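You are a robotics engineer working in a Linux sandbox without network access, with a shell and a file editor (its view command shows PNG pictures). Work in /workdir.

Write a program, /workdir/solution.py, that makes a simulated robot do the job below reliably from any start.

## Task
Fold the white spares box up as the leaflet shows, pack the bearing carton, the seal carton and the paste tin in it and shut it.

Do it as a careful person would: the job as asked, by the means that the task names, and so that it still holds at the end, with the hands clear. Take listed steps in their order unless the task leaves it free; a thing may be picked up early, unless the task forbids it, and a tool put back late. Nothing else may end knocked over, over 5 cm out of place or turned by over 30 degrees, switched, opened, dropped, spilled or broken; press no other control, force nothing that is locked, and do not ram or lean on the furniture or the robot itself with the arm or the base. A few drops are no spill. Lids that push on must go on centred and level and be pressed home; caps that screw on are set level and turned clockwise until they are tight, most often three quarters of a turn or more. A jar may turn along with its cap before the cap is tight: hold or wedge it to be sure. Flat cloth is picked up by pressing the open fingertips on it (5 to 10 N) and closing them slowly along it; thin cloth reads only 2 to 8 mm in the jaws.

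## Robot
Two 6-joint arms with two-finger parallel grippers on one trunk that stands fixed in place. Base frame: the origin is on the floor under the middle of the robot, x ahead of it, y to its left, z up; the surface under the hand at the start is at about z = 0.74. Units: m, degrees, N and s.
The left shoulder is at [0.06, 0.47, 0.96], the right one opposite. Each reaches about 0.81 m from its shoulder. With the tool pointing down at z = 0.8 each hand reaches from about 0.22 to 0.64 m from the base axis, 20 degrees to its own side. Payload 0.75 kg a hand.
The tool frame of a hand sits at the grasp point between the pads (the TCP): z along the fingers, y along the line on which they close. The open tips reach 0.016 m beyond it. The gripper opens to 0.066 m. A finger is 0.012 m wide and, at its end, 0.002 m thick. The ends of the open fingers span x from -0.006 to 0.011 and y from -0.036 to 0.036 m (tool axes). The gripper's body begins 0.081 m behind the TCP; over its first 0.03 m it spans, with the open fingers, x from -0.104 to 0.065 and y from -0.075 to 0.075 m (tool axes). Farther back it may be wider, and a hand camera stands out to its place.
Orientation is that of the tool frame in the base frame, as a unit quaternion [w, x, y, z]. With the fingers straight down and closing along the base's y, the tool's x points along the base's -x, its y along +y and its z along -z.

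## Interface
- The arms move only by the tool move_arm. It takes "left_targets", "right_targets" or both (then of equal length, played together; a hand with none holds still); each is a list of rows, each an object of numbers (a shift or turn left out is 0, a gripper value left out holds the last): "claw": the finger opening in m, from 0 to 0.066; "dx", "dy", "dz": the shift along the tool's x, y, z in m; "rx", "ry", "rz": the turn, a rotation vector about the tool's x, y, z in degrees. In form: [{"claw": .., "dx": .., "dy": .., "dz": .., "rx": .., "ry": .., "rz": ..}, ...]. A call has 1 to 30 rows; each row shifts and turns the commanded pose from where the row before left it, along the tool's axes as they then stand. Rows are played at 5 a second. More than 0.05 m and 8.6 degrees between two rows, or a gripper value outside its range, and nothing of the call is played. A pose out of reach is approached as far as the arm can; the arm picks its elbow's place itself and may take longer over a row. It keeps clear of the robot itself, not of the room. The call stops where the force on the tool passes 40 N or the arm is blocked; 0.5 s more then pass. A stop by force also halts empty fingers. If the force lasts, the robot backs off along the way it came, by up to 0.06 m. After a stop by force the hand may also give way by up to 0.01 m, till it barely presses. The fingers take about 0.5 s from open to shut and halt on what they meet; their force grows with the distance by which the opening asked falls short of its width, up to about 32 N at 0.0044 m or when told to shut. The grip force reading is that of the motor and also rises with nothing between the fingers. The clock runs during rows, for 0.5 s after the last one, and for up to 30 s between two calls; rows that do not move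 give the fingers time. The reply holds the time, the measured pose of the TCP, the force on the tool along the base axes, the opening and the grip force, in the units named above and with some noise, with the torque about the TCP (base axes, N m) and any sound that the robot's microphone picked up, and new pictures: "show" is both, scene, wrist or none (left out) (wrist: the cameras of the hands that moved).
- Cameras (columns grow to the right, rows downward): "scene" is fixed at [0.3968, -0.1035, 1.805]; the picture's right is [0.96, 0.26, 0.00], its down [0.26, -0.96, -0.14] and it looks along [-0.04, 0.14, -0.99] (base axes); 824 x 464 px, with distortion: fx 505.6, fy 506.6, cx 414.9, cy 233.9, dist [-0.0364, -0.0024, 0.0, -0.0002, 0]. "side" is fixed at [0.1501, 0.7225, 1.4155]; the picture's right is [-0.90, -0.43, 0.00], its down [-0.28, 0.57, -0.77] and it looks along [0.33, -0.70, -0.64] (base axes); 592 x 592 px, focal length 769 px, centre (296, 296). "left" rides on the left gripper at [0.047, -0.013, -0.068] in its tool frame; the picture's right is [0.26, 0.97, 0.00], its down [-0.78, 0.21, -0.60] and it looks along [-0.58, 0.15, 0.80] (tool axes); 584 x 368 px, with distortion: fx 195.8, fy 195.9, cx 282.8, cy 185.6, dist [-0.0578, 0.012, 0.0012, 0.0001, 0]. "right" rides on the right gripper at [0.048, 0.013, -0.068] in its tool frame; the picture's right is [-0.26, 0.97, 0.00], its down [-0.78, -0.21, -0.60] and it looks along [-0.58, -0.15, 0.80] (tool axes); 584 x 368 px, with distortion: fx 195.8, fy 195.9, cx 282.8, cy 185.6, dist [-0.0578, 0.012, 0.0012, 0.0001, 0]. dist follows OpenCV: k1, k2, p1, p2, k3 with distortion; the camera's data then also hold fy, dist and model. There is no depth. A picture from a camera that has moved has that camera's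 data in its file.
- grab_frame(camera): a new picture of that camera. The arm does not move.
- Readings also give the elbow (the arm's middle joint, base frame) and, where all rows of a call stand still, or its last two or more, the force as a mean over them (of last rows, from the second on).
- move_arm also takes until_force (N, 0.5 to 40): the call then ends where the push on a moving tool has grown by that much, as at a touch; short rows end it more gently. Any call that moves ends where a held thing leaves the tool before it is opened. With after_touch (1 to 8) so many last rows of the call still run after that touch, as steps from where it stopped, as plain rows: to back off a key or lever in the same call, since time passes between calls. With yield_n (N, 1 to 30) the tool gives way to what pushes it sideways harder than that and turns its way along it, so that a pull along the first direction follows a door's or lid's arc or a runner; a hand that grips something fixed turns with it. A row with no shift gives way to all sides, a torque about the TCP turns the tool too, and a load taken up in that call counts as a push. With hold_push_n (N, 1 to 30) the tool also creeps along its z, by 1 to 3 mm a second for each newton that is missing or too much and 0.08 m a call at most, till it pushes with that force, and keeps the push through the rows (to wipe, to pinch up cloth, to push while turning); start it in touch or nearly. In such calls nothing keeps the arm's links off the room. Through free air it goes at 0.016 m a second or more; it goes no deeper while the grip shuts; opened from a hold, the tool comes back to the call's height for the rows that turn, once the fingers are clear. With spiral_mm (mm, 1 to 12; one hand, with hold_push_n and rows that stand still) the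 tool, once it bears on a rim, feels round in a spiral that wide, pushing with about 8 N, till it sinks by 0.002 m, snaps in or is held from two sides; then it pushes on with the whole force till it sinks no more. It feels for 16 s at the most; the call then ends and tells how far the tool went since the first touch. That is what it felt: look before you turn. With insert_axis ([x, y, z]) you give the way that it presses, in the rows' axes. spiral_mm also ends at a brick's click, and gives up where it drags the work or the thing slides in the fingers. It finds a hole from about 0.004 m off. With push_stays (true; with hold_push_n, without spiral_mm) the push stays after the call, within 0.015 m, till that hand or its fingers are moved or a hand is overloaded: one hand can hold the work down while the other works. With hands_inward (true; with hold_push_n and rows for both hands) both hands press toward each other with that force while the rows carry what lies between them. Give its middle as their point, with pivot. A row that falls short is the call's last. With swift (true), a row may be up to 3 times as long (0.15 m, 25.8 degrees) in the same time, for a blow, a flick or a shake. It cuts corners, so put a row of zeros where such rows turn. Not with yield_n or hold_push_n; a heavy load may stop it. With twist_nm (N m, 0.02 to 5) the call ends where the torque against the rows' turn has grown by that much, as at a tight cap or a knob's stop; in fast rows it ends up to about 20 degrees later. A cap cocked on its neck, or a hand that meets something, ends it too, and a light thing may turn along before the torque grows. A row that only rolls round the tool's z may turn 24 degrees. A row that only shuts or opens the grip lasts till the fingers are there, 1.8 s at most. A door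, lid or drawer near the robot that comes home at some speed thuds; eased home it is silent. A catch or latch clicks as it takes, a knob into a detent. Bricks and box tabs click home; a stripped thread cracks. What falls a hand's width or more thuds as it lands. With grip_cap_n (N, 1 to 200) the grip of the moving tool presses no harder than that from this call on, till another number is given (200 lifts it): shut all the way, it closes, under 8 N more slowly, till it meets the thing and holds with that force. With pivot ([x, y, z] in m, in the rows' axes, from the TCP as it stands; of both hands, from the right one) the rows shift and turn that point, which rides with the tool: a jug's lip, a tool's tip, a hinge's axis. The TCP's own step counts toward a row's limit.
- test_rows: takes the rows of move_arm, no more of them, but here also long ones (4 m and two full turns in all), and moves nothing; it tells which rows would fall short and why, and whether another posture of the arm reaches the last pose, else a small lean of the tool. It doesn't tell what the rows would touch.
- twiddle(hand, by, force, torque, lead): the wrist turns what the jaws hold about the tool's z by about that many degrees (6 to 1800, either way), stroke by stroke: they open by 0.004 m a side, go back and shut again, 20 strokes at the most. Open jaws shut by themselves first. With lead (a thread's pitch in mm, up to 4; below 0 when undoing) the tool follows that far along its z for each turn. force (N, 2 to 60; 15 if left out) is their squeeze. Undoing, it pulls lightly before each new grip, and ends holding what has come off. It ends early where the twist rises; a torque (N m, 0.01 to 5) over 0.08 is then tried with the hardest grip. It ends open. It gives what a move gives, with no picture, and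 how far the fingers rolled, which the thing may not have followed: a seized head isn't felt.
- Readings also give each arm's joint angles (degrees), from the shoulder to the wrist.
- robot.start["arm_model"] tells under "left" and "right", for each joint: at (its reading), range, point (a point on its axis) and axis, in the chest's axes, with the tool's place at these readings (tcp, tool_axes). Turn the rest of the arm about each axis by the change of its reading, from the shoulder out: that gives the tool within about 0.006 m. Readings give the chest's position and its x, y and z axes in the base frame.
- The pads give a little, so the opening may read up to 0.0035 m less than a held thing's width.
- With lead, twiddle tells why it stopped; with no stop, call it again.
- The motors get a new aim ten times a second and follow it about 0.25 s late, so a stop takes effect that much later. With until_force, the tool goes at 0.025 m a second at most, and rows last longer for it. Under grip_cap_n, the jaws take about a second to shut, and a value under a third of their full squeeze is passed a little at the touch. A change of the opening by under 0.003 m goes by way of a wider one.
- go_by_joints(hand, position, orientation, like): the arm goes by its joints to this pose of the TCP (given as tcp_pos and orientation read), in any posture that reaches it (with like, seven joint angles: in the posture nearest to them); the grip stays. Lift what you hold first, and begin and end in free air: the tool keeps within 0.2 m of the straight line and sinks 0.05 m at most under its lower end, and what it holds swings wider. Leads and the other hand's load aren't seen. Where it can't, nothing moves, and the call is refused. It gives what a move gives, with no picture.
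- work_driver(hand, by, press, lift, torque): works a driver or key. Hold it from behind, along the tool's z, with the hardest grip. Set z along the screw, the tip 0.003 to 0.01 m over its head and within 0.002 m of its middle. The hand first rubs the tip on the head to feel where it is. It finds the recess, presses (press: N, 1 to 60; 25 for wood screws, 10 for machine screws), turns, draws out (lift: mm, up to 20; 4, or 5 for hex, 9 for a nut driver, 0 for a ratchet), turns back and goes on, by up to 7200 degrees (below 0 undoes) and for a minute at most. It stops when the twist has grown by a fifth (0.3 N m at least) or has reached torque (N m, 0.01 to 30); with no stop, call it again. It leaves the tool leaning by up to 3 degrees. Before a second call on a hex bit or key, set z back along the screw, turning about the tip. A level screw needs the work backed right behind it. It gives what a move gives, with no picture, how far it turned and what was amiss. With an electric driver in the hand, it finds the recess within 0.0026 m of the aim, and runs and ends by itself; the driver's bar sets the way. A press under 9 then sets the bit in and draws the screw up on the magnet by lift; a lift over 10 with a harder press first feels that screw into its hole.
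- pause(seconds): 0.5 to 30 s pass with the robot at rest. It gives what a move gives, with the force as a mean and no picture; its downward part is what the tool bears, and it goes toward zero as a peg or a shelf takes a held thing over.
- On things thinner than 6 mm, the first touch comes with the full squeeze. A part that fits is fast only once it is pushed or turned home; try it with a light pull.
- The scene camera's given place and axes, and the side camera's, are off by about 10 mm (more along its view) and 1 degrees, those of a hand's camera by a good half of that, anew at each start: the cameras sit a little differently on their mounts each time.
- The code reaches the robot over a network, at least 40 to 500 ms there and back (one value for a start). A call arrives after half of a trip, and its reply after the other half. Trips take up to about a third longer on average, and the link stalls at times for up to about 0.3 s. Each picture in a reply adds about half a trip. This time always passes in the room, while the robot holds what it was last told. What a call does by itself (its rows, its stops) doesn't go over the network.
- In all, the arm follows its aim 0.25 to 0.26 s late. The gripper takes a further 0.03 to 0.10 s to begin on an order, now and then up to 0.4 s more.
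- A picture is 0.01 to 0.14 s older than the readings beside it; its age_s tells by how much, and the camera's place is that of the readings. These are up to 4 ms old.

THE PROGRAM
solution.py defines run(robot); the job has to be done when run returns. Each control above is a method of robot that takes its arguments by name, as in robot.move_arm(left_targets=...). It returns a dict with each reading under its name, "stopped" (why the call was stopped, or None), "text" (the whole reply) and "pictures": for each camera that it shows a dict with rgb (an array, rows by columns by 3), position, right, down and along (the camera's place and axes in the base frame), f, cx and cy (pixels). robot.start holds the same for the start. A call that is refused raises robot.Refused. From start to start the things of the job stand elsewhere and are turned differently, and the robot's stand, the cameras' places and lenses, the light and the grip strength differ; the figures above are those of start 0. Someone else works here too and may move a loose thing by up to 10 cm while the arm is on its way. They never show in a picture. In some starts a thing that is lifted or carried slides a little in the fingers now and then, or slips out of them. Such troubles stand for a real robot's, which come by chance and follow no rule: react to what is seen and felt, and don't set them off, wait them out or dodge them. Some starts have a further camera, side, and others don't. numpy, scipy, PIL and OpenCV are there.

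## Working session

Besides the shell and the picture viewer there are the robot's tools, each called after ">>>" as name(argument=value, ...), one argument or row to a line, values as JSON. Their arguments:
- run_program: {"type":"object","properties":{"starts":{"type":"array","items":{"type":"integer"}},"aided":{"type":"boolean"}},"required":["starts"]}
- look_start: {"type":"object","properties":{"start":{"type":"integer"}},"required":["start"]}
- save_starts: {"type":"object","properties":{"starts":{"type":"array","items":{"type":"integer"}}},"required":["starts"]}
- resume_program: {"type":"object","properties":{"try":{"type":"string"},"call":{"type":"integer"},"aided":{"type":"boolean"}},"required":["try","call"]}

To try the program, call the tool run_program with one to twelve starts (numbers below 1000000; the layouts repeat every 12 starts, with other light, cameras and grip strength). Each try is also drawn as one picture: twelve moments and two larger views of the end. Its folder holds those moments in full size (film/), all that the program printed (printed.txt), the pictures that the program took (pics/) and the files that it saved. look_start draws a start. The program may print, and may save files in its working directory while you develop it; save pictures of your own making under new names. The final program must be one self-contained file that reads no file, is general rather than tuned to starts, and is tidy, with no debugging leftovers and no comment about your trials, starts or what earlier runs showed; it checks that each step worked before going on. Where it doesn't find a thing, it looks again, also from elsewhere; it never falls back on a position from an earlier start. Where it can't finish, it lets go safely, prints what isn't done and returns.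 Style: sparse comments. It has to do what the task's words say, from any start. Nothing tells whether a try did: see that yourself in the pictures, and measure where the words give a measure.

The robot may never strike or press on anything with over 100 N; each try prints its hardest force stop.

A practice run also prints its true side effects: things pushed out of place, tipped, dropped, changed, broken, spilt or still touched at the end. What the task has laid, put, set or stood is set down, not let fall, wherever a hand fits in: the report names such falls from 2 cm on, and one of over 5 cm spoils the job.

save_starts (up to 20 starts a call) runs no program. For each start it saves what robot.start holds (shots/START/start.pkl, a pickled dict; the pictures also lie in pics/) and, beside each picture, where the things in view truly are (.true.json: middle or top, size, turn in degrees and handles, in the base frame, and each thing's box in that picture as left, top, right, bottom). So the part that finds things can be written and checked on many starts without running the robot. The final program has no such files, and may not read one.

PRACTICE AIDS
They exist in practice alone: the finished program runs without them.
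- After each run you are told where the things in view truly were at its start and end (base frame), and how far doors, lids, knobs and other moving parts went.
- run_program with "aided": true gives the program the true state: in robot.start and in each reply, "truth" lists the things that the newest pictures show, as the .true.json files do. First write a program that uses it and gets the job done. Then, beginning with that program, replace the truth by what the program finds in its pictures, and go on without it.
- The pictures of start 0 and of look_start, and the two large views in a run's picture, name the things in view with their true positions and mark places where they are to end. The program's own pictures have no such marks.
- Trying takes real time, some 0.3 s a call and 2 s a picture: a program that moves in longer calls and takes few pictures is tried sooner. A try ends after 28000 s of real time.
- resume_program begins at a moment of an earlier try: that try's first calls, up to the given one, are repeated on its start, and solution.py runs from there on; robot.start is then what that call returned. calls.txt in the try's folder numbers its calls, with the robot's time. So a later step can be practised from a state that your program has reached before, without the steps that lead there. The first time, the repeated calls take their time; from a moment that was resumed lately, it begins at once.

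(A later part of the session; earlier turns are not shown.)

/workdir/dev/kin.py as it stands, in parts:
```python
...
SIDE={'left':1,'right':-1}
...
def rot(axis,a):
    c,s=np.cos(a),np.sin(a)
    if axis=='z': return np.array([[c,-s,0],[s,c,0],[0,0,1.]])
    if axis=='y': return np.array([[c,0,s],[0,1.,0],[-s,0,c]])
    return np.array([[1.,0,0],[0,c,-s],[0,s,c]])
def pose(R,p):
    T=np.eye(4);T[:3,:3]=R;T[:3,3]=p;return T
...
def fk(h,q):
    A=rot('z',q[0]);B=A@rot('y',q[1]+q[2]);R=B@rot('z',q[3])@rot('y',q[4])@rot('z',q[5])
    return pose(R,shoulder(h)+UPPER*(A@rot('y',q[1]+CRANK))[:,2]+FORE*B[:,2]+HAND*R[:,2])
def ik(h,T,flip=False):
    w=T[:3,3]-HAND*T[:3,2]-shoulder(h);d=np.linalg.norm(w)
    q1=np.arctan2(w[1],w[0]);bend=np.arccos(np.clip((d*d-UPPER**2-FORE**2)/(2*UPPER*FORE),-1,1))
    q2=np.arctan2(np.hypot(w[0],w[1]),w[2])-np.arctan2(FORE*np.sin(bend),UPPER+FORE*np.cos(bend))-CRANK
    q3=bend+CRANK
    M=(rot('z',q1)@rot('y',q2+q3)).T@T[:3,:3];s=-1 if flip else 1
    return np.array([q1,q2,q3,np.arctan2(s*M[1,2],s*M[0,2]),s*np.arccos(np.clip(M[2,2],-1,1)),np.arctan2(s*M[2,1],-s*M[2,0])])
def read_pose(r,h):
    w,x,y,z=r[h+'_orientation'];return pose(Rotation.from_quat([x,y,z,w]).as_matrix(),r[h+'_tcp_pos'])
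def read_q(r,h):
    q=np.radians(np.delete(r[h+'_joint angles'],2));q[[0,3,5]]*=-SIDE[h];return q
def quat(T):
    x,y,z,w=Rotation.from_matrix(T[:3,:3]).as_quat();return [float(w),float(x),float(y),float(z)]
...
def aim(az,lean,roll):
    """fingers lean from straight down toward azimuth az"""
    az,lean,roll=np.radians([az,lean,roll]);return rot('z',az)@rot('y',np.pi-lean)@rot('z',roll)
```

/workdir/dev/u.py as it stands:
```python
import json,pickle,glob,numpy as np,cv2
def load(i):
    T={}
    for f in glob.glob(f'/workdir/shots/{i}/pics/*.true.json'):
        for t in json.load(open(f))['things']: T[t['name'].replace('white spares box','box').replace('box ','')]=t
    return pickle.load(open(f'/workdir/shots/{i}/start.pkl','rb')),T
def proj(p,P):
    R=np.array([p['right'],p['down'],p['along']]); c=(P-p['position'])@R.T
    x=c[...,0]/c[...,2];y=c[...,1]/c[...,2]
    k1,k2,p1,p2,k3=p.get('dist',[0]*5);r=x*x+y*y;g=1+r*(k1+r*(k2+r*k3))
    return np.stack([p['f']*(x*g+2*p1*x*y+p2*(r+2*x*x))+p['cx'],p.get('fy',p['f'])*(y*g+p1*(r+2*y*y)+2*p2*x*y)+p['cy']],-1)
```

```bash
cd /workdir/dev && cat ../runs/003_start*/printed.txt | head; cat > fr.py <<'EOF'
from kin import *
import pickle,cv2
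np.set_printoptions(precision=2,suppress=True,linewidth=160)
for s in [0,4,6]:
    log=pickle.load(open(f'../runs/003_start{s}/log.pkl','rb'))
    for h in SIDE:
        E=[];S=[];F=[];TA=[];QQ=[]
        for hh,a,b,r in log:
            if hh!=h: continue
            T=read_pose(r,h);q=ik(h,T);F.append(np.degrees(q-read_q(r,h)))
            q=read_q(r,h)
            J=np.array([np.r_[(fk(h,q+1e-5*e)[:3,3]-fk(h,q)[:3,3]),Rotation.from_matrix(fk(h,q+1e-5*e)[:3,:3]@fk(h,q)[:3,:3].T).as_rotvec()]/1e-5 for e in np.eye(6)])
            TA.append(J@np.r_[r[h+'_contact_force'],r[h+'_moment']])
            E.append(np.degrees(q-b));S.append(np.degrees(b-a));QQ.append(q)
        E=np.array(E);S=np.array(S);TA=np.array(TA)
        print(s,h,'ik-read',np.std(F,0),np.mean(F,0))
        slow=np.isclose(np.abs(S),2.2).all(1)
        for nm,m in [('slow',slow),('fast',~slow)]:
          print('  ',nm,' | '.join('%5.2f(%.2f) %5.2f(%.2f)'%(E[m&(S[:,j]>2),j].mean(),E[m&(S[:,j]>2),j].std(),E[m&(S[:,j]<-2),j].mean(),E[m&(S[:,j]<-2),j].std()) for j in range(6)))
        print('   kp',np.array([np.polyfit(np.radians(E[:,j]),TA[:,j],1) for j in range(6)]).T, np.array([np.corrcoef(E[:,j],TA[:,j])[0,1] for j in range(6)]))
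ims=[r['pictures'][h]['rgb'][...,::-1] for h,a,b,r in log if h and r['pictures']]
cv2.imwrite('../my/a.png',np.vstack([np.hstack(ims[k:k+3]) for k in (0,3,14)]))
EOF
python3 fr.py
```

```text
0 left ik-read [0.04 0.05 0.09 0.09 0.09 0.09] [ 0.   -0.01  0.01  0.01 -0.02 -0.05]
   slow -0.17(0.07)  0.24(0.04) |  0.28(0.18)  2.40(0.31) |  0.25(0.43)  0.65(0.34) | -0.18(0.21)  0.13(0.28) | -0.21(0.43)  0.29(0.31) |  0.13(0.21)  0.20(0.23)
   fast -0.12(0.05)  0.14(0.07) |  0.16(0.23)  2.48(0.43) | -0.07(0.32)  1.20(0.39) | -0.09(0.18)  0.24(0.26) | -0.31(0.30)  0.34(0.34) | -0.20(0.19)  0.24(0.27)
   kp [[ 34.9   18.48 209.73   5.74 -32.69   0.72]
 [ -0.02   0.09  -1.7    0.01   0.04  -0.  ]] [ 0.21  0.26  0.71  0.16 -0.11  0.1 ]
0 right ik-read [0.04 0.05 0.07 0.09 0.08 0.08] [-0.    0.   -0.01  0.02 -0.    0.03]
   slow -0.10(0.10)  0.12(0.16) |  0.35(0.13)  2.43(0.16) |  0.02(0.35)  0.84(0.25) | -0.20(0.24)  0.07(0.13) | -0.28(0.27)  0.22(0.31) | -0.09(0.23)  0.07(0.10)
   fast -0.17(0.08)  0.11(0.11) |  0.32(0.19)  2.36(0.41) | -0.06(0.21)  0.86(0.28) | -0.14(0.18)  0.14(0.16) | -0.24(0.23)  0.27(0.16) | -0.28(0.23)  0.04(0.16)
   kp [[ 26.64  42.73 229.73   9.48  17.14   1.17]
 [ -0.03  -0.44  -1.41   0.01   0.01   0.  ]] [0.16 0.54 0.77 0.26 0.06 0.11]
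4 left ik-read [0.04 0.05 0.09 0.1  0.1  0.09] [ 0.   -0.01  0.01  0.   -0.03 -0.05]
   slow -0.11(0.09)  0.19(0.09) |  0.19(0.07)  2.45(0.18) | -0.08(0.23)  0.98(0.14) | -0.29(0.26)  0.01(0.34) | -0.24(0.06)  0.15(0.27) |  0.12(0.36)  0.43(0.23)
   fast -0.15(0.09)  0.16(0.05) |  0.24(0.17)  2.53(0.42) |  0.01(0.32)  0.94(0.26) | -0.25(0.21)  0.10(0.22) | -0.11(0.24)  0.16(0.21) | -0.05(0.25)  0.27(0.16)
   kp [[ 61.92  39.52 261.33   5.31 -80.59   0.99]
 [ -0.04  -0.61  -2.21   0.03  -0.07   0.01]] [ 0.34  0.5   0.84  0.14 -0.19  0.11]
4 right ik-read [0.04 0.05 0.08 0.12 0.08 0.12] [ 0.01  0.01 -0.01 -0.03 -0.    0.06]
   slow -0.08(0.07)  0.24(0.04) |  0.17(0.22)  2.35(0.19) | -0.08(0.17)  0.63(0.30) | -0.26(0.27)  0.09(0.30) | -0.05(0.25)  0.49(0.28) |  0.05(0.26)  0.14(0.23)
   fast -0.09(0.05)  0.21(0.12) |  0.19(0.17)  2.27(0.46) | -0.16(0.27)  0.75(0.24) | -0.27(0.37)  0.07(0.28) |  0.08(0.23)  0.43(0.24) | -0.20(0.19)  0.34(0.39)
   kp [[ 66.44  46.49 237.78   8.4  -24.37   0.91]
 [  0.02  -0.54  -0.94   0.03   0.21   0.  ]] [ 0.34  0.57  0.77  0.27 -0.08  0.13]
6 left ik-read [0.03 0.05 0.07 0.11 0.08 0.11] [-0.   -0.01  0.02  0.01 -0.02 -0.05]
   slow -0.14(0.12)  0.15(0.11) |  0.22(0.15)  2.51(0.44) |  0.03(0.17)  0.83(0.37) | -0.17(0.24)  0.21(0.19) | -0.15(0.22)  0.17(0.16) | -0.11(0.30)  0.19(0.16)
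   fast -0.11(0.07)  0.14(0.12) |  0.29(0.29)  2.51(0.40) |  0.21(0.35)  0.79(0.26) | -0.16(0.16)  0.16(0.21) | -0.19(0.18)  0.20(0.23) | -0.14(0.19)  0.36(0.15)
   kp [[ 15.83  43.48 203.17   9.37 -50.62   2.81]
 [ -0.11  -0.68  -1.65  -0.01  -0.     0.  ]] [ 0.09  0.55  0.64  0.25 -0.15  0.29]
6 right ik-read [0.04 0.04 0.07 0.11 0.09 0.11] [-0.   -0.01  0.02  0.   -0.02  0.04]
   slow -0.17(0.09)  0.07(0.10) |  0.09(0.19)  2.38(0.22) | -0.11(0.24)  1.00(0.28) | -0.09(0.24)  0.30(0.33) | -0.17(0.15)  0.23(0.29) | -0.24(0.31) -0.12(0.17)
   fast -0.12(0.09)  0.08(0.16) |  0.10(0.20)  2.34(0.36) |  0.11(0.32)  1.04(0.31) | -0.14(0.27)  0.29(0.24) | -0.38(0.22)  0.20(0.24) | -0.24(0.29)  0.01(0.34)
   kp [[ 30.39  39.83 241.52   4.21 -81.44   2.39]
 [  0.03  -0.32  -1.76  -0.03   0.11   0.01]] [ 0.13  0.51  0.8   0.1  -0.29  0.3 ]
```

View /workdir/my/a.png

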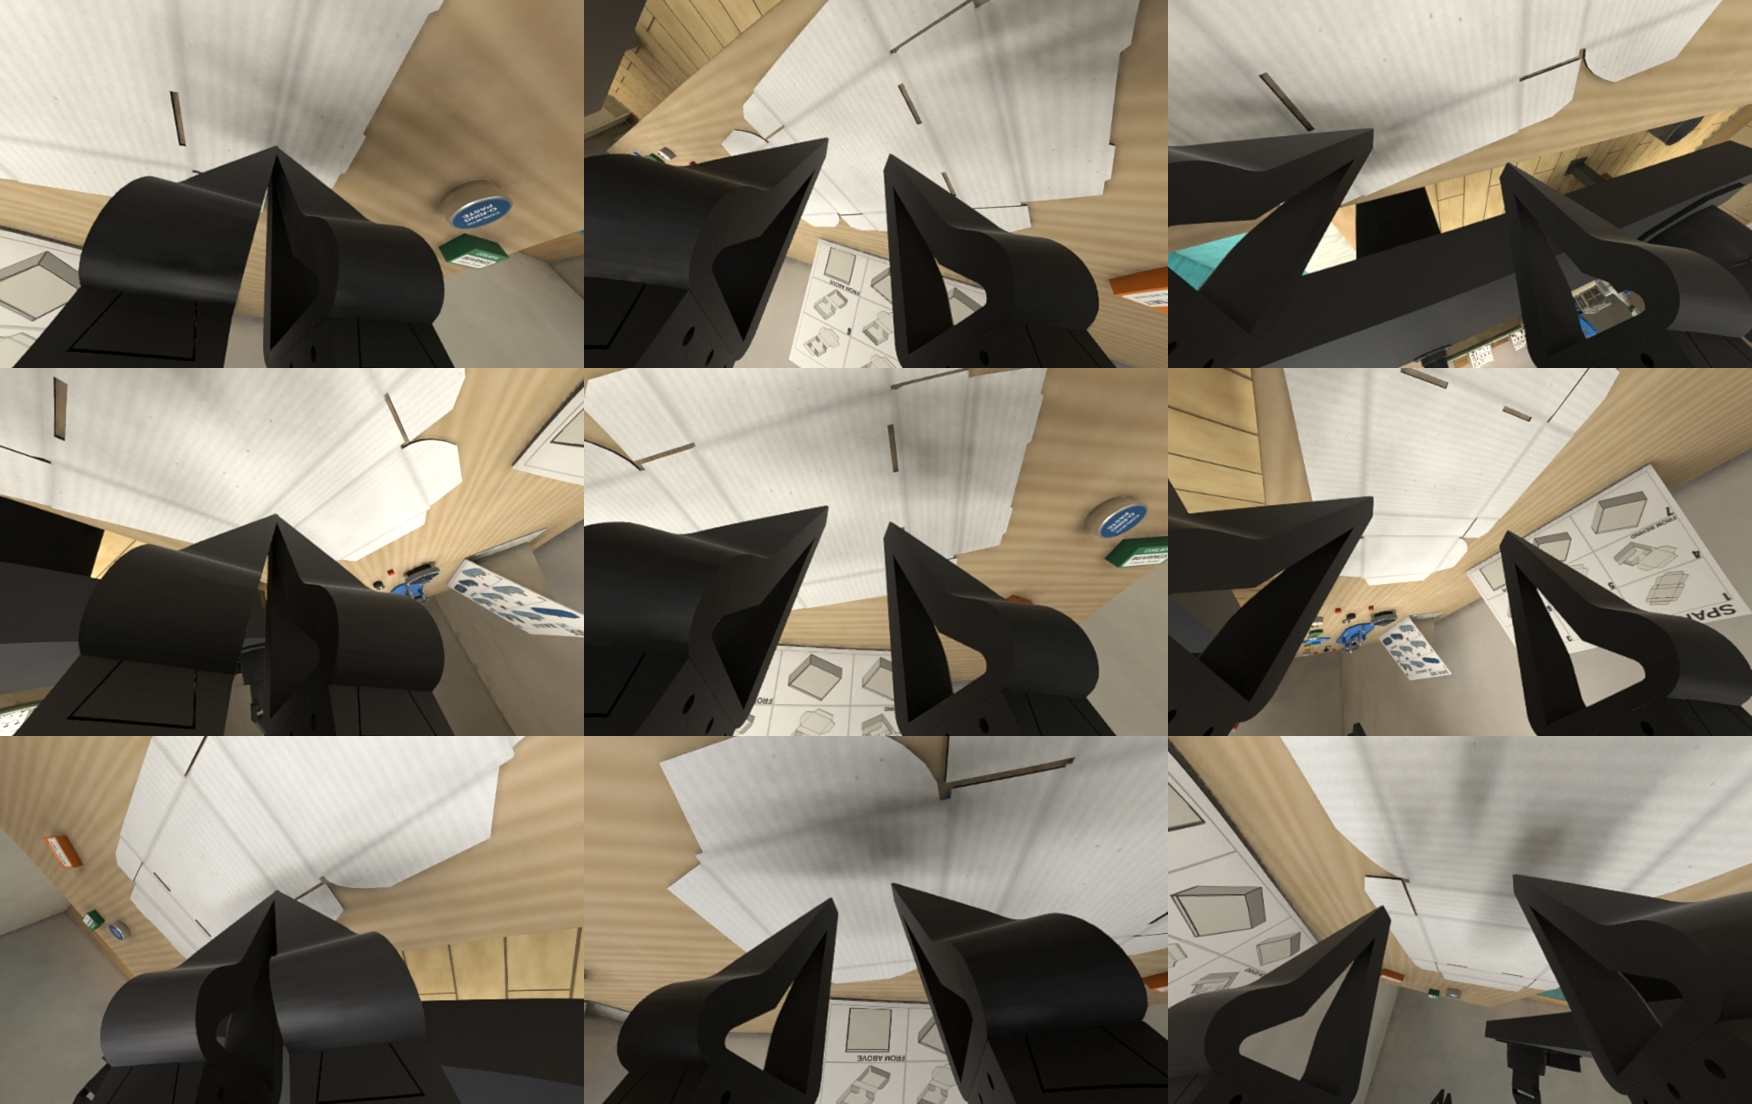

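```bash
cd /workdir/dev && cat > fr2.py <<'EOF'
from kin import *
import pickle,cv2
np.set_printoptions(precision=2,suppress=True,linewidth=160)
D=[]
for s in [0,4,6]:
    log=pickle.load(open(f'../runs/003_start{s}/log.pkl','rb'))
    for h,a,b,r in log:
        if h:
            q=ik(h,read_pose(r,h)); q=(q+read_q(r,h))/2
            D.append(np.r_[np.degrees(q-b),np.degrees(b-a),q,s,SIDE[h],r['t']])
D=np.array(D);E=D[:,:6];S=D[:,6:12];q=D[:,12:18]
z=np.array([(rot('y',k[1]+k[2])@rot('z',k[3])@rot('y',k[4]))[:,2] for k in q])
A=np.c_[np.ones(len(q)),np.sin(q[:,1]+CRANK),np.sin(q[:,1]+q[:,2]),z[:,0]]
for j in range(6):
    for sg in (1,-1):
        m=S[:,j]*sg>2
        c=np.linalg.lstsq(A[m],E[m,j],rcond=None)[0];print(j,sg,m.sum(),c,(E[m,j]-A[m]@c).std().round(2),E[m,j].std().round(2))
for d in D[:34]: print(d[:6],d[6:12].round(0),np.degrees(d[12:18]).round(0))
EOF
python3 fr2.py
```

```text
0 1 125 [-0.22  0.03  0.06  0.08] 0.08 0.08
0 -1 118 [ 0.27  0.19 -0.3   0.05] 0.11 0.12
1 1 171 [-0.39  0.33  0.45 -0.09] 0.2 0.22
1 -1 165 [0.72 1.24 0.88 0.42] 0.24 0.4
2 1 126 [-0.78  0.36  0.65 -0.  ] 0.32 0.33
2 -1 124 [0.47 0.14 0.29 0.22] 0.33 0.34
3 1 126 [-0.36 -0.04  0.37 -0.48] 0.23 0.24
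3 -1 123 [-0.14 -0.03  0.36  0.03] 0.25 0.25
4 1 124 [-0.49 -0.26  0.41  0.39] 0.27 0.28
4 -1 125 [ 0.32 -0.28  0.14  0.02] 0.27 0.28
5 1 128 [ 0.06  0.28 -0.5   0.27] 0.27 0.28
5 -1 128 [-0.81  0.08  0.92  0.48] 0.26 0.28
[-0.15  1.8  -0.4  -0.1   0.41 -0.24] [0. 0. 0. 0. 0. 0.] [-20.  -8. 110.  -0.  80.  -0.]
[ 0.17  1.77 -0.39 -0.12  0.46  0.17] [0. 0. 0. 0. 0. 0.] [ 20.  -8. 110.  -0.  80.   0.]
[-0.05  1.36 -0.02  0.02  0.1  -0.13] [ 0. -7.  0.  0.  0.  0.] [-20. -16. 110.   0.  80.  -0.]
[ 0.18  0.19  0.93 -0.16  0.19  0.06] [-32.  42. -17.  11. -32. -73.] [-52.  26.  94.  11.  49. -73.]
[ 0.09  0.31  1.08  0.24 -0.62 -0.46] [-2.  9. -2. -2.  2.  2.] [-55.  35.  92.   9.  50. -72.]
[-0.13  2.59 -0.03 -0.01 -0.24  0.19] [ 2. -2.  2.  2. -2. -2.] [-53.  35.  93.  11.  48. -73.]
[-0.08  2.66 -0.05 -0.38 -0.04  0.25] [ 0. -7.  0.  0.  0.  0.] [-52.  28.  93.  11.  48. -73.]
[ 0.09  2.42 -0.32  0.57  0.59 -0.67] [ -6. -10.  14. -32. -21.  64.] [-58.  17. 106. -21.  28. -10.]
[ 0.18 -0.1   0.03  0.73  0.47 -0.27] [-2.  5.  2. -2. -2. -2.] [-60.  20. 109. -23.  26. -12.]
[-0.13  0.29  0.62 -0.22  0.22 -0.09] [ 2.  2. -2.  2.  2.  2.] [-58.  22. 107. -21.  28. -10.]
[-0.07  1.97  0.64  0.31  0.22 -0.13] [ 0. -7.  0.  0.  0.  0.] [-58.  17. 107. -21.  28. -10.]
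[-0.19 -0.09  1.73  0.12 -0.68 -0.13] [ 11.  33. -65.  19.  51. 146.] [-48.  48.  43.  -2.  78. 136.]
[ 0.02 -0.36  1.9   0.46 -0.6  -0.13] [-2.  9. -2. -2. -2.  2.] [-50.  56.  41.  -4.  76. 138.]
[-0.19  1.83  1.26 -0.09 -0.98  0.38] [ 2. -2.  2.  2.  2. -2.] [-48.  56.  43.  -2.  78. 137.]
[-0.16  3.    0.43  0.1   0.44  0.06] [ 0. -7.  0.  0.  0.  0.] [-48.  51.  42.  -2.  79. 136.]
[ 0.15  3.16 -0.35  0.3   0.52  0.38] [ -1.  -6.   6. -13.  -6. -92.] [-48.  45.  48. -15.  73.  44.]
[ 0.22 -0.12  1.78  0.14 -0.67 -0.12] [-2.  5. -2.  2.  2.  2.] [-50.  46.  48. -13.  74.  46.]
[-0.26  0.07  0.46  0.48 -0.08  0.26] [ 2.  2.  2. -2. -2. -2.] [-49.  49.  48. -14.  72.  44.]
[-0.08  3.01  0.57  0.21 -0.07  0.03] [ 0. -7.  0.  0.  0.  0.] [-48.  45.  49. -15.  72.  44.]
[ 0.07  2.34  0.03  0.08 -0.02 -0.08] [-12. -21.  41.  19. -14.  -4.] [-60.  23.  89.   4.  58.  40.]
[ 0.08  0.27  0.85  0.28  0.44 -0.38] [-2.  5. -2. -2. -2.  2.] [-62.  25.  87.   2.  56.  42.]
[-0.25  0.31 -0.21  0.11  0.07 -0.23] [ 2.  2.  2.  2.  2. -2.] [-60.  28.  89.   4.  58.  40.]
[-0.21  2.25  0.24 -0.05  0.02 -0.05] [ 0. -7.  0.  0.  0.  0.] [-60.  23.  89.   4.  58.  40.]
[-0.2   0.02  1.39  0.25 -0.31 -0.36] [ 14.  18. -28.  -4.  16.  17.] [-46.  38.  62.   0.  74.  57.]
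[ 0.12  0.43  1.01 -0.05 -0.37  0.01] [-2.  9. -2.  2.  2. -2.] [-48.  48.  60.   2.  76.  55.]
[-0.29  2.61  0.25  0.34  0.03 -0.26] [ 2. -2.  2. -2. -2.  2.] [-46.  48.  61.   0.  74.  57.]
[-0.1   2.39  1.09  0.08 -0.17 -0.03] [ 0. -7.  0.  0.  0.  0.] [-46.  41.  62.  -0.  74.  58.]
[ 0.22  2.37  0.56 -0.29 -0.19  0.37] [ -17.   -5.    3.    4.   -1. -111.] [-62.  35.  65.   4.  72. -53.]
[ 0.2   0.35  0.07  0.16 -0.21 -0.06] [-2.  9.  2. -2.  2.  2.] [-64.  42.  67.   2.  74. -51.]
[-0.09  2.67  0.76 -0.11  0.32  0.2 ] [ 2. -2. -2.  2. -2. -2.] [-62.  42.  65.   4.  73. -53.]
[-0.01  2.79  0.72 -0.1  -0.    0.1 ] [ 0. -7.  0.  0.  0.  0.] [-62.  36.  65.   4.  72. -53.]
[ 0.07  2.43 -0.3  -0.34  0.64 -0.05] [ -9. -17.  33.  27. -33.  31.] [-71.  19.  97.  31.  40. -22.]
[ 0.18  0.19 -0.15 -0.13 -0.04  0.27] [-2.  5.  2.  2.  2. -2.] [-73.  21.  99.  33.  42. -24.]
[-0.13  0.26  0.52 -0.42  0.46  0.37] [ 2.  2. -2. -2. -2.  2.] [-71.  23.  98.  31.  40. -22.]
```

```bash
cd /workdir/dev && cat > cal.py <<'EOF'
from kin import *
from u import proj
import pickle,cv2
from scipy.optimize import least_squares
from scipy.ndimage import map_coordinates
np.set_printoptions(precision=2,suppress=True,linewidth=170)
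HALF=np.array([(0,187),(30,187),(32,190),(62,190),(64,187),(80.5,187),(83.5,139),(83.5,132.5),(86.5,132.5),(86.5,78.5),(89.5,78.5),(89.5,136.5),(124,136.5),(135.5,117),(135.5,78.5),(137,78.5),(137,-78.5),(135.5,-78.5),(135.5,-117),(124,-136.5),(89.5,-136.5),(89.5,-78.5),(86.5,-78.5),(86.5,-133),(83,-133),(83,-137),(95,-142),(107,-153),(117,-170),(124,-185),(124,-263),(83,-279),(83,-285),(77,-285),(65,-330),(0,-330)],float)
SLOT=np.array([(29,73.3),(65,73.3),(65,76.8),(29,76.8),(29,73.3)],float)
def samples(H,S,step=3):
    P=[];N=[];I=[]
    k=0
    for poly in (H,S):
        for a,b in zip(poly,poly[1:]):
            L=np.linalg.norm(b-a);d=(b-a)/L
            if L>5:
                for t in np.linspace(2,L-2,max(2,int(L/step))):
                    for m in (1,-1):
                        P.append((a+d*t)*[m,1]);N.append(np.array([-d[1],d[0]])*[m,1]);I.append((k,t/L))
            k+=1
    return np.array(P)/1e3,np.array(N),np.array(I)
def campose(p): return pose(np.array([p['right'],p['down'],p['along']]).T,p['position'])
def ortho(T):
    T=T.copy();u,_,v=np.linalg.svd(T[:3,:3]);T[:3,:3]=u@v;return T
def pj(p,T,P): return proj(dict(p,right=T[:3,0],down=T[:3,1],along=T[:3,2],position=T[:3,3]),P)
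def delta(x): return pose(Rotation.from_rotvec(x[:3]).as_matrix(),x[3:])
def prep(p):
    im=p['rgb'].astype(np.float32);b=cv2.GaussianBlur(im[...,2],(0,0),.7)
    v=cv2.GaussianBlur(im.max(2),(0,0),1)
    dark=(v<.33*np.percentile(v,95)).astype(np.uint8)
    dark=cv2.dilate(cv2.morphologyEx(dark,cv2.MORPH_OPEN,np.ones((7,7))),np.ones((9,9)))
    return b,dark
def match(p,pr,T,P,N,R):
    b,dark=pr;c=(P-T[:3,3])@T[:3,:3]
    uv=pj(p,T,P);t=pj(p,T,P+1e-4*np.cross(N,[0,0,1]))-uv;o=pj(p,T,P+1e-4*N)-uv
    n=np.c_[t[:,1],-t[:,0]];n/=np.linalg.norm(n,axis=1)[:,None];sc=(n*o).sum(1);n*=np.sign(sc)[:,None];sc=np.abs(sc)*10
    ok=(c[:,2]>.02)&(np.hypot(c[:,0],c[:,1])<2*c[:,2])&(uv[:,0]>4)&(uv[:,1]>4)&(uv[:,0]<b.shape[1]-5)&(uv[:,1]<b.shape[0]-5)
    i=np.where(ok)[0];s=np.arange(-R-1,R+1.01,.5)
    L=uv[i,None]+s[None,:,None]*n[i,None]
    v=map_coordinates(b,[L[...,1],L[...,0]],order=1,mode='nearest');d=map_coordinates(dark,[L[...,1],L[...,0]],order=0,cval=1)
    g=(v[:,:-2]-v[:,2:])*(d[:,1:-1]==0);s=s[1:-1]
    k=np.argmax(g*np.exp(-.5*(s/R)**2),1).clip(1,len(s)-2);r=np.arange(len(i))
    a,m,c=g[r,k-1],g[r,k],g[r,k+1]
    off=s[k]+.5*np.clip(.5*(a-c)/np.minimum(a-2*m+c,-1e-6),-1,1)
    good=(m>10)&(a>0)&(c>0);i=i[good]
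    return i,uv[i]+off[good,None]*n[i],n[i],sc[i]
def fit(p,P,N,T0,Rs=(30,20,12,8,5,3,2,2)):
    pr=prep(p);x=np.zeros(6)
    for R in Rs:
        i,uv,n,sc=match(p,pr,T0@delta(x),P,N,R)
        f=lambda x:np.r_[((pj(p,T0@delta(x),P[i])-uv)*n).sum(1),x[:3]*R/.1,x[3:]*R/.02]
        x=least_squares(f,x,loss='cauchy',f_scale=R/5,x_scale=[1,1,1,.1,.1,.1]).x
    res=f(x)[:-6]
    return T0@delta(x),i,res,sc,uv,n
def boxpose(truth):
    T={t['name']:t for t in truth};b=T['white spares box']
    return pose(rot('z',np.radians(b['yaw']-180)),b['centre'][:2]+[.7428])
if __name__=='__main__':
  P,N,I=samples(HALF,SLOT);P=np.c_[P,0*P[:,0]];N=np.c_[N,0*P[:,0]]
  from u import load
  out=[];vis=[]
  for s in [0,4,6]:
    log=pickle.load(open(f'../runs/003_start{s}/log.pkl','rb'))
    B=boxpose([dict(load(s)[1]['box'],name='white spares box')])
    for h,a,b,r in log:
        for c,p in r['pictures'].items():
            T0=np.linalg.inv(B)@ortho(campose(p))
            T,i,res,sc,uv,n=fit(p,P,N,T0)
            e=B@T;T0=B@T0
            print(s,c,len(i),(np.abs(res)<.6).sum(),np.median(np.abs(res)).round(2),(e[:3,3]-T0[:3,3])*1e3,np.degrees(Rotation.from_matrix(e[:3,:3]@T0[:3,:3].T).as_rotvec())) if s==0 else 0
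            out.append(dict(s=s,c=c,p=p,r={k:v for k,v in r.items() if k!='pictures'},T=T,B=B,i=i,res=res,sc=sc,a=a,b=b))
  pickle.dump(out,open('cal.pkl','wb'))
EOF
python3 cal.py
```

```text
0 scene 703 640 0.24 [-1.28 20.54  1.35] [-0.33 -0.43  0.78]
0 left 114 100 0.12 [-3.47 -0.38 -3.34] [-1.64  0.2   2.03]
0 left 444 361 0.2 [ 0.61 -1.49 -3.98] [-1.45  0.39  2.43]
0 left 489 355 0.28 [-1.88 -1.53 -4.04] [-2.44  0.57  1.43]
0 left 249 242 0.21 [-0.85  0.94 -3.44] [-2.    0.29  1.84]
0 left 432 317 0.27 [-1.27 -1.26 -5.75] [-2.14  0.36  1.85]
0 left 515 396 0.27 [-0.97 -0.8  -5.73] [-2.06  0.15  1.67]
0 left 242 194 0.12 [-3.    1.12 -3.61] [-1.69  0.62  1.38]
0 left 410 340 0.2 [-1.04 -0.91 -3.8 ] [-1.58  1.05  1.55]
0 left 326 250 0.18 [-1.08  0.33 -3.64] [-1.76  0.81  1.76]
0 left 216 173 0.16 [-2.99  0.08 -1.99] [-1.78  1.17  1.44]
0 left 278 237 0.24 [-1.38  0.13 -4.39] [-2.   -0.01  1.82]
0 left 289 252 0.19 [-2.63  0.86 -2.52] [-2.08  1.12  1.3 ]
0 left 199 139 0.28 [-2.68 -0.26 -2.09] [-1.94  0.93  1.85]
0 left 249 222 0.2 [-2.05 -1.21 -3.93] [-2.52  0.52  2.45]
0 right 199 162 0.19 [ 2.22  4.36 -0.32] [ 0.07  0.03 -0.27]
0 right 175 128 0.17 [-2.3   7.96  4.63] [-1.   -0.13 -0.26]
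0 right 186 146 0.29 [-1.37  2.33  2.52] [ 0.07 -0.55 -0.32]
0 right 187 155 0.25 [-6.41  0.57 -0.3 ] [-0.1  -1.45  0.1 ]
0 right 223 178 0.23 [0.64 5.84 1.07] [-0.22  0.06 -0.21]
0 right 365 317 0.19 [ 1.96 -0.65 -1.67] [ 0.3  -0.31 -0.51]
0 right 215 176 0.21 [3.18 3.03 0.29] [ 0.31  0.05 -0.15]
0 right 144 140 0.13 [-1.54  3.5   4.87] [-0.37  0.05 -0.75]
0 right 325 252 0.22 [3.9  2.46 1.19] [0.07 0.1  0.11]
0 right 267 209 0.18 [-0.45  4.98  1.81] [-0.35 -0.06 -0.06]
0 right 131 123 0.15 [-5.65 -0.36  0.22] [-0.6  -0.67 -1.52]
0 right 184 170 0.15 [-0.78 -1.05  1.69] [ 0.51 -0.18 -0.24]
0 right 234 222 0.19 [-1.89  0.01 -1.35] [-0.04 -0.75 -0.42]
0 right 334 276 0.23 [-1.43 -0.59 -0.3 ] [ 0.04 -0.96 -0.15]
```

```bash
cd /workdir/dev && cat > cal2.py <<'EOF'
from cal import *
from u import load
out=pickle.load(open('cal.pkl','rb'))
P,N,I=samples(HALF,SLOT);P=np.c_[P,0*P[:,0]];N=np.c_[N,0*P[:,0]]
for s in [0,2,3,4,5,7,9,11,13,14]:
    st,T=load(s);p=st['pictures']['side'];B=boxpose([dict(T['box'],name='white spares box')])
    out.append(dict(s=s,c='side',p=p,T=fit(p,P,N,np.linalg.inv(B)@ortho(campose(p)))[0]))
K=int(I[:,0].max())+1
W=np.zeros((len(P),2*K));W[np.arange(len(P)),2*I[:,0].astype(int)]=1-I[:,1];W[np.arange(len(P)),2*I[:,0].astype(int)+1]=I[:,1]
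th=np.zeros(2*K+1)
for it in range(5):
    Pn=P+N*(W@th[:-1])[:,None]/1e3
    H=np.eye(2*K+1)*.3;g=-.3*th;allr=[]
    for k in (8,22): H[2*k,2*k]+=1e4;g[2*k]-=1e4*th[2*k];H[2*k+1,2*k+1]+=1e4;g[2*k+1]-=1e4*th[2*k+1]
    for o in out:
        T,i,res,sc,uv,n=fit(o['p'],Pn,N,o['T'],(3,2));o['T']=T
        J=np.array([((pj(o['p'],T@delta(e*1e-6),Pn[i])-uv)*n).sum(1)-res for e in np.eye(6)]).T
        res=res+th[-1]
        w=1/np.sqrt(1+(res/.7)**2);A=np.c_[W[i]*sc[:,None],np.ones(len(i))]*w[:,None];Q=np.linalg.qr(J*w[:,None])[0]
        A-=Q@(Q.T@A);H+=A.T@A;g-=A.T@(res*w);allr+=list(res)
    th+=np.linalg.solve(H,g);print(np.median(np.abs(allr)),th[-1])
k=0
for poly in (HALF,SLOT):
    for a,b in zip(poly,poly[1:]):
        L=np.linalg.norm(b-a);d=(b-a)/L;n=np.array([-d[1],d[0]])
        if L>5: print(k,a,b,'->',a+n*th[2*k],b+n*th[2*k+1])
        k+=1
pickle.dump(out,open('cal2.pkl','wb'))
EOF
python3 cal2.py
```

```text
0.21189865661970153 -0.19076122778546437
0.18616084298612007 -0.20498177123621644
0.19388549046840808 -0.2047611142375264
0.19380715146876243 -0.2042309238988811
0.1938904176855045 -0.20361781118438319
0 [  0. 187.] [ 30. 187.] -> [  0.   187.27] [ 30.   187.28]
2 [ 32. 190.] [ 62. 190.] -> [ 32.   190.26] [ 62.   190.28]
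4 [ 64. 187.] [ 80.5 187. ] -> [ 64.   187.33] [ 80.5  187.18]
5 [ 80.5 187. ] [ 83.5 139. ] -> [ 80.46 187.  ] [ 83.26 138.99]
6 [ 83.5 139. ] [ 83.5 132.5] -> [ 83.2 139. ] [ 83.2 132.5]
8 [ 86.5 132.5] [86.5 78.5] -> [ 86.51 132.5 ] [86.51 78.5 ]
10 [89.5 78.5] [ 89.5 136.5] -> [89.11 78.5 ] [ 89.14 136.5 ]
11 [ 89.5 136.5] [124.  136.5] -> [ 89.5  137.32] [124.  137.3]
12 [124.  136.5] [135.5 117. ] -> [124.92 137.04] [135.09 116.76]
13 [135.5 117. ] [135.5  78.5] -> [134.89 117.  ] [134.85  78.5 ]
15 [137.   78.5] [137.  -78.5] -> [136.77  78.5 ] [136.98 -78.5 ]
17 [135.5 -78.5] [ 135.5 -117. ] -> [135.  -78.5] [ 135.19 -117.  ]
18 [ 135.5 -117. ] [ 124.  -136.5] -> [ 135.09 -116.76] [ 124.93 -137.05]
19 [ 124.  -136.5] [  89.5 -136.5] -> [ 124.   -136.74] [  89.5  -136.73]
20 [  89.5 -136.5] [ 89.5 -78.5] -> [  89.3 -136.5] [ 89.21 -78.5 ]
22 [ 86.5 -78.5] [  86.5 -133. ] -> [ 86.49 -78.5 ] [  86.49 -133.  ]
25 [  83. -137.] [  95. -142.] -> [  82.52 -138.15] [  94.81 -142.46]
26 [  95. -142.] [ 107. -153.] -> [  94.57 -142.47] [ 106.32 -153.74]
27 [ 107. -153.] [ 117. -170.] -> [ 106.06 -153.56] [ 116.92 -170.05]
28 [ 117. -170.] [ 124. -185.] -> [ 116.75 -170.12] [ 124.24 -184.89]
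29 [ 124. -185.] [ 124. -263.] -> [ 124.66 -185.  ] [ 124.71 -263.  ]
30 [ 124. -263.] [  83. -279.] -> [ 123.77 -262.42] [  82.82 -278.53]
31 [  83. -279.] [  83. -285.] -> [  82.77 -279.  ] [  82.36 -285.  ]
32 [  83. -285.] [  77. -285.] -> [  83.   -285.41] [  77.   -285.74]
33 [  77. -285.] [  65. -330.] -> [  77.33 -285.09] [  64.87 -329.96]
34 [  65. -330.] [   0. -330.] -> [  65.   -328.06] [   0.   -328.08]
35 [29.  73.3] [65.  73.3] -> [29.   72.17] [65.   72.17]
37 [65.  76.8] [29.  76.8] -> [65.   76.38] [29.   76.35]
```

```bash
cd /workdir/dev && cat > cal3.py <<'EOF'
from cal import *
out=pickle.load(open('cal2.pkl','rb'))
def load_(q):
    z=(rot('y',q[1]+q[2])@rot('z',q[3])@rot('y',q[4]))[:,2]
    e=np.sin(q[1]+CRANK);f=np.sin(q[1]+q[2])
    ax4=rot('y',q[1]+q[2])[:,2];ax5=(rot('y',q[1]+q[2])@rot('z',q[3]))[:,1];m=np.cross(z,[0,0,-1])
    return np.array([0,.6*e+.35*f+.08*z[0],.35*f+.08*z[0],.08*m@ax4,.08*m@ax5,0])
for s in [0,4,6]:
  for h in SIDE:
    O=[o for o in out if o['s']==s and o['c']==h]
    Ms=[np.linalg.inv(read_pose(o['r'],h))@ortho(campose(o['p'])) for o in O];M=ortho(np.mean(Ms,0))
    if s==0 or 1: print(s,h,'mount',M[:3,3]*1e3,np.degrees(Rotation.from_matrix(M[:3,:3]).as_rotvec()),np.std(Ms,0)[:3,3]*1e3)
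    Qs=[ik(h,ortho(campose(o['p']))@np.linalg.inv(M)) for o in O]
    tip=np.linalg.inv(M)@[0,0,.016,1]
    for name,use in [('off',[1,0,0,0]),('off+sag',[1,1,0,0]),('off+sag+back',[1,1,1,0]),('off+sag+base',[1,1,0,1])]:
        def f(x):
            res=[]
            for o,q in zip(O,Qs):
                T=delta(x[24:30]*use[3]*[1,1,1,.3,.3,.3])@fk(h,q+x[:6]+use[1]*x[12:18]*load_(q)+use[2]*x[18:24]*np.sign(o['b']-o['a']))@M@delta(x[6:12])
                E=o['B']@o['T']
                res.append(np.r_[(T@tip-E@tip)[:3]*1e3,np.degrees(Rotation.from_matrix(T[:3,:3]@E[:3,:3].T).as_rotvec())*3])
            return np.r_[np.ravel(res),x[:6]/.1,x[6:9]/.03,x[9:12]/.015,x[12:]/.05]
        x=least_squares(f,np.zeros(30),loss='soft_l1').x;r=f(x)[:-30].reshape(-1,6)
        print('  ',name,np.median(np.abs(r),0)*1.48,'off',np.degrees(x[:6]),'m',np.degrees(x[6:9]),x[9:12]*1e3,*(['sag',np.degrees(x[13:17])] if name=='off+sag' else []),*(['b',np.degrees(x[18:24])] if use[2] else []))
EOF
python3 cal3.py
```

```text
0 left mount [ 47.34 -12.56 -68.54] [-31.16 -23.99  72.48] [0.23 0.21 0.12]
   off [0.85 1.5  0.17 0.5  0.52 0.26] off [ 0.13 -0.63  0.99 -1.63 -1.49 -0.84] m [-0.17  0.3   0.1 ] [ 2.2  -2.75  3.69]
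   off+sag [0.75 1.45 0.42 0.41 0.47 0.23] off [ 0.14 -0.83  0.46 -1.65 -1.47 -0.82] m [-0.16  0.32  0.11] [ 2.26 -3.12  4.16] sag [ 0.12  1.84  0.93 -1.09]
   off+sag+back [0.59 1.18 0.31 0.51 0.5  0.28] off [ 0.15 -0.68  0.22 -1.59 -1.49 -0.85] m [-0.17  0.31  0.1 ] [ 2.22 -2.99  4.16] b [-0.03 -0.02  0.01 -0.07 -0.01 -0.02]
   off+sag+base [0.44 0.22 0.27 0.24 0.32 0.19] off [ 0.38  0.27 -0.7  -1.67 -0.98 -0.27] m [-0.07  0.26  0.12] [ 2.74 -1.41  2.23]
0 right mount [ 47.71  12.63 -67.1 ] [-25.69 -33.41 100.85] [0.2  0.31 0.14]
   off [0.64 0.58 0.5  0.45 0.47 0.49] off [ 0.35  0.11  0.1  -0.46 -0.56  0.67] m [-0.37  0.17  0.26] [-4.01  0.96 -1.05]
   off+sag [0.58 0.43 0.57 0.44 0.43 0.54] off [ 0.36  0.32 -0.55 -0.49 -0.61  0.69] m [-0.37  0.18  0.27] [-4.01  0.89 -0.9 ] sag [-0.34  2.28 -0.52  1.17]
   off+sag+back [0.56 0.39 0.45 0.55 0.43 0.46] off [ 0.35  0.39 -0.57 -0.46 -0.61  0.69] m [-0.37  0.18  0.27] [-3.95  0.94 -0.99] b [ 0.01 -0.01 -0.01 -0.03  0.01  0.  ]
   off+sag+base [0.53 0.32 0.29 0.32 0.52 0.48] off [-0.39  1.35 -0.74 -0.24 -0.36  0.61] m [-0.36  0.21  0.28] [-4.05  1.63 -1.7 ]
4 left mount [ 47.44 -12.66 -68.2 ] [-31.15 -23.95  72.39] [0.18 0.26 0.13]
   off [0.84 1.95 0.31 0.74 1.05 0.49] off [-1.14 -0.82  1.62  1.35 -3.38  2.08] m [-0.81  0.4   0.54] [-0.5  -1.65  3.33]
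   off+sag [0.83 1.79 0.33 0.71 0.99 0.52] off [-1.14 -0.84  0.99  1.33 -3.38  2.1 ] m [-0.81  0.43  0.56] [-0.41 -1.85  3.57] sag [-0.05  2.03  0.88 -0.56]
   off+sag+back [0.38 1.35 0.42 0.65 1.03 0.7 ] off [-1.16 -0.48  0.72  1.42 -3.41  2.03] m [-0.81  0.41  0.54] [-0.57 -1.78  3.71] b [-0.05 -0.03  0.03 -0.08 -0.14  0.03]
   off+sag+base [0.33 0.19 0.32 0.14 0.22 0.18] off [-0.59  0.48 -0.49  1.12 -2.54  2.96] m [-0.77  0.24  0.49] [-0.09  0.2   1.68]
4 right mount [ 47.58  12.58 -67.26] [-25.69 -33.33 100.8 ] [0.19 0.15 0.09]
   off [0.38 0.44 0.18 0.42 0.34 0.37] off [ 0.39 -0.13  0.08 -0.08 -0.47 -2.3 ] m [-0.21  0.52  0.15] [-1.53  3.43  4.37]
   off+sag [0.3  0.36 0.19 0.41 0.46 0.37] off [ 0.38 -0.08 -0.26 -0.07 -0.47 -2.31] m [-0.21  0.52  0.15] [-1.47  3.36  4.45] sag [-0.11  1.19  0.66 -0.27]
   off+sag+back [0.27 0.36 0.23 0.49 0.36 0.39] off [ 0.38 -0.03 -0.38 -0.05 -0.48 -2.27] m [-0.21  0.54  0.16] [-1.41  3.37  4.46] b [ 0.   -0.01 -0.   -0.04 -0.04 -0.07]
   off+sag+base [0.21 0.48 0.24 0.17 0.32 0.32] off [ 0.46  0.8  -0.94 -0.24 -0.24 -2.3 ] m [-0.13  0.48  0.12] [-1.19  3.72  4.48]
6 left mount [ 47.38 -12.57 -68.49] [-31.12 -24.01  72.48] [0.16 0.21 0.15]
   off [0.54 0.65 0.35 0.29 0.75 0.35] off [ 0.25  0.55 -0.65 -0.26  0.86  4.6 ] m [-0.12  0.12  0.43] [ 5.62  2.56 -1.65]
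   off+sag [0.61 0.74 0.21 0.26 0.68 0.36] off [ 0.25  1.02 -1.32 -0.26  0.84  4.59] m [-0.12  0.13  0.44] [ 5.7   2.62 -1.75] sag [-0.55  1.95 -0.47  0.6 ]
   off+sag+back [0.4  0.51 0.41 0.29 0.52 0.41] off [ 0.26  0.97 -1.17 -0.29  0.86  4.63] m [-0.13  0.13  0.44] [ 5.71  2.63 -1.88] b [ 0.04  0.01 -0.03 -0.    0.05  0.01]
   off+sag+base [0.38 0.43 0.31 0.21 0.31 0.26] off [ 0.17  0.35 -0.74 -0.05  0.89  4.16] m [-0.1   0.19  0.46] [ 5.57  3.07 -2.37]
6 right mount [ 47.57  12.63 -67.13] [-25.64 -33.4  100.84] [0.16 0.14 0.11]
   off [0.71 1.12 0.58 0.74 0.51 0.48] off [ 0.72 -0.29  0.85 -0.93 -1.73  2.67] m [ 0.29 -0.28  0.04] [ 1.81 -0.31 -4.5 ]
   off+sag [0.83 0.81 0.76 0.8  0.44 0.36] off [ 0.7  -0.76  0.83 -0.93 -1.7   2.67] m [ 0.31 -0.29  0.03] [ 1.91 -0.93 -3.77] sag [ 0.42  0.42  1.31 -0.16]
   off+sag+back [0.72 0.83 0.6  0.77 0.46 0.22] off [ 0.7  -0.75  0.8  -0.96 -1.69  2.69] m [ 0.31 -0.28  0.04] [ 1.91 -0.99 -3.73] b [-0.02 -0.01  0.    0.05  0.02 -0.04]
   off+sag+base [0.17 0.31 0.29 0.32 0.22 0.24] off [-0.63  1.21 -0.44 -0.54 -1.18  1.75] m [ 0.41 -0.07  0.12] [ 1.25  0.36 -4.97]
```

```bash
cd /workdir/dev && cat > tipv.py <<'EOF'
from cal import *
out=pickle.load(open('cal2.pkl','rb'))
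ims=[]
for s in [6,0]:
  for h in SIDE:
    O=[o for o in out if o['s']==s and o['c']==h and o['r'][h+'_opening']>.06]
    im=np.median([o['p']['rgb'] for o in O],0)[100:240,170:420,::-1]
    ims.append(cv2.resize((255*(im/255)**.6).astype(np.uint8),None,fx=3.5,fy=3.5,interpolation=cv2.INTER_CUBIC))
cv2.imwrite('../my/a.png',np.vstack([np.hstack(ims[:2]),np.hstack(ims[2:])]))
EOF
python3 tipv.py
cat > ../solution.py <<'EOF'
import sys; sys.path.insert(0,'/workdir/dev')
from kin import *
import pickle
def run(robot):
    log=[]
    def gj(h,T): return robot.go_by_joints(hand=h,position=T[:3,3].tolist(),orientation=quat(T))
    gj('right',pose(aim(50,0,0),[.33,-.12,.86]))
    gj('left',pose(aim(-85,50,0),[.31,.05,.93]))
    for claw in (.066,0):
        robot.move_arm(right_targets=[{'claw':claw}])
        for roll in ([-135,-90,-45,0,45,90,135,170] if claw else [135,90,45,0,-45,-135]):
            r=gj('right',pose(aim(50,0,roll),[.33,-.12,.87]))
            log.append((r,robot.grab_frame(camera='left')['pictures']['left'],robot.grab_frame(camera='side')['pictures']['side']))
    pickle.dump(log,open('log.pkl','wb'))
EOF
```

```text
(no output)
```

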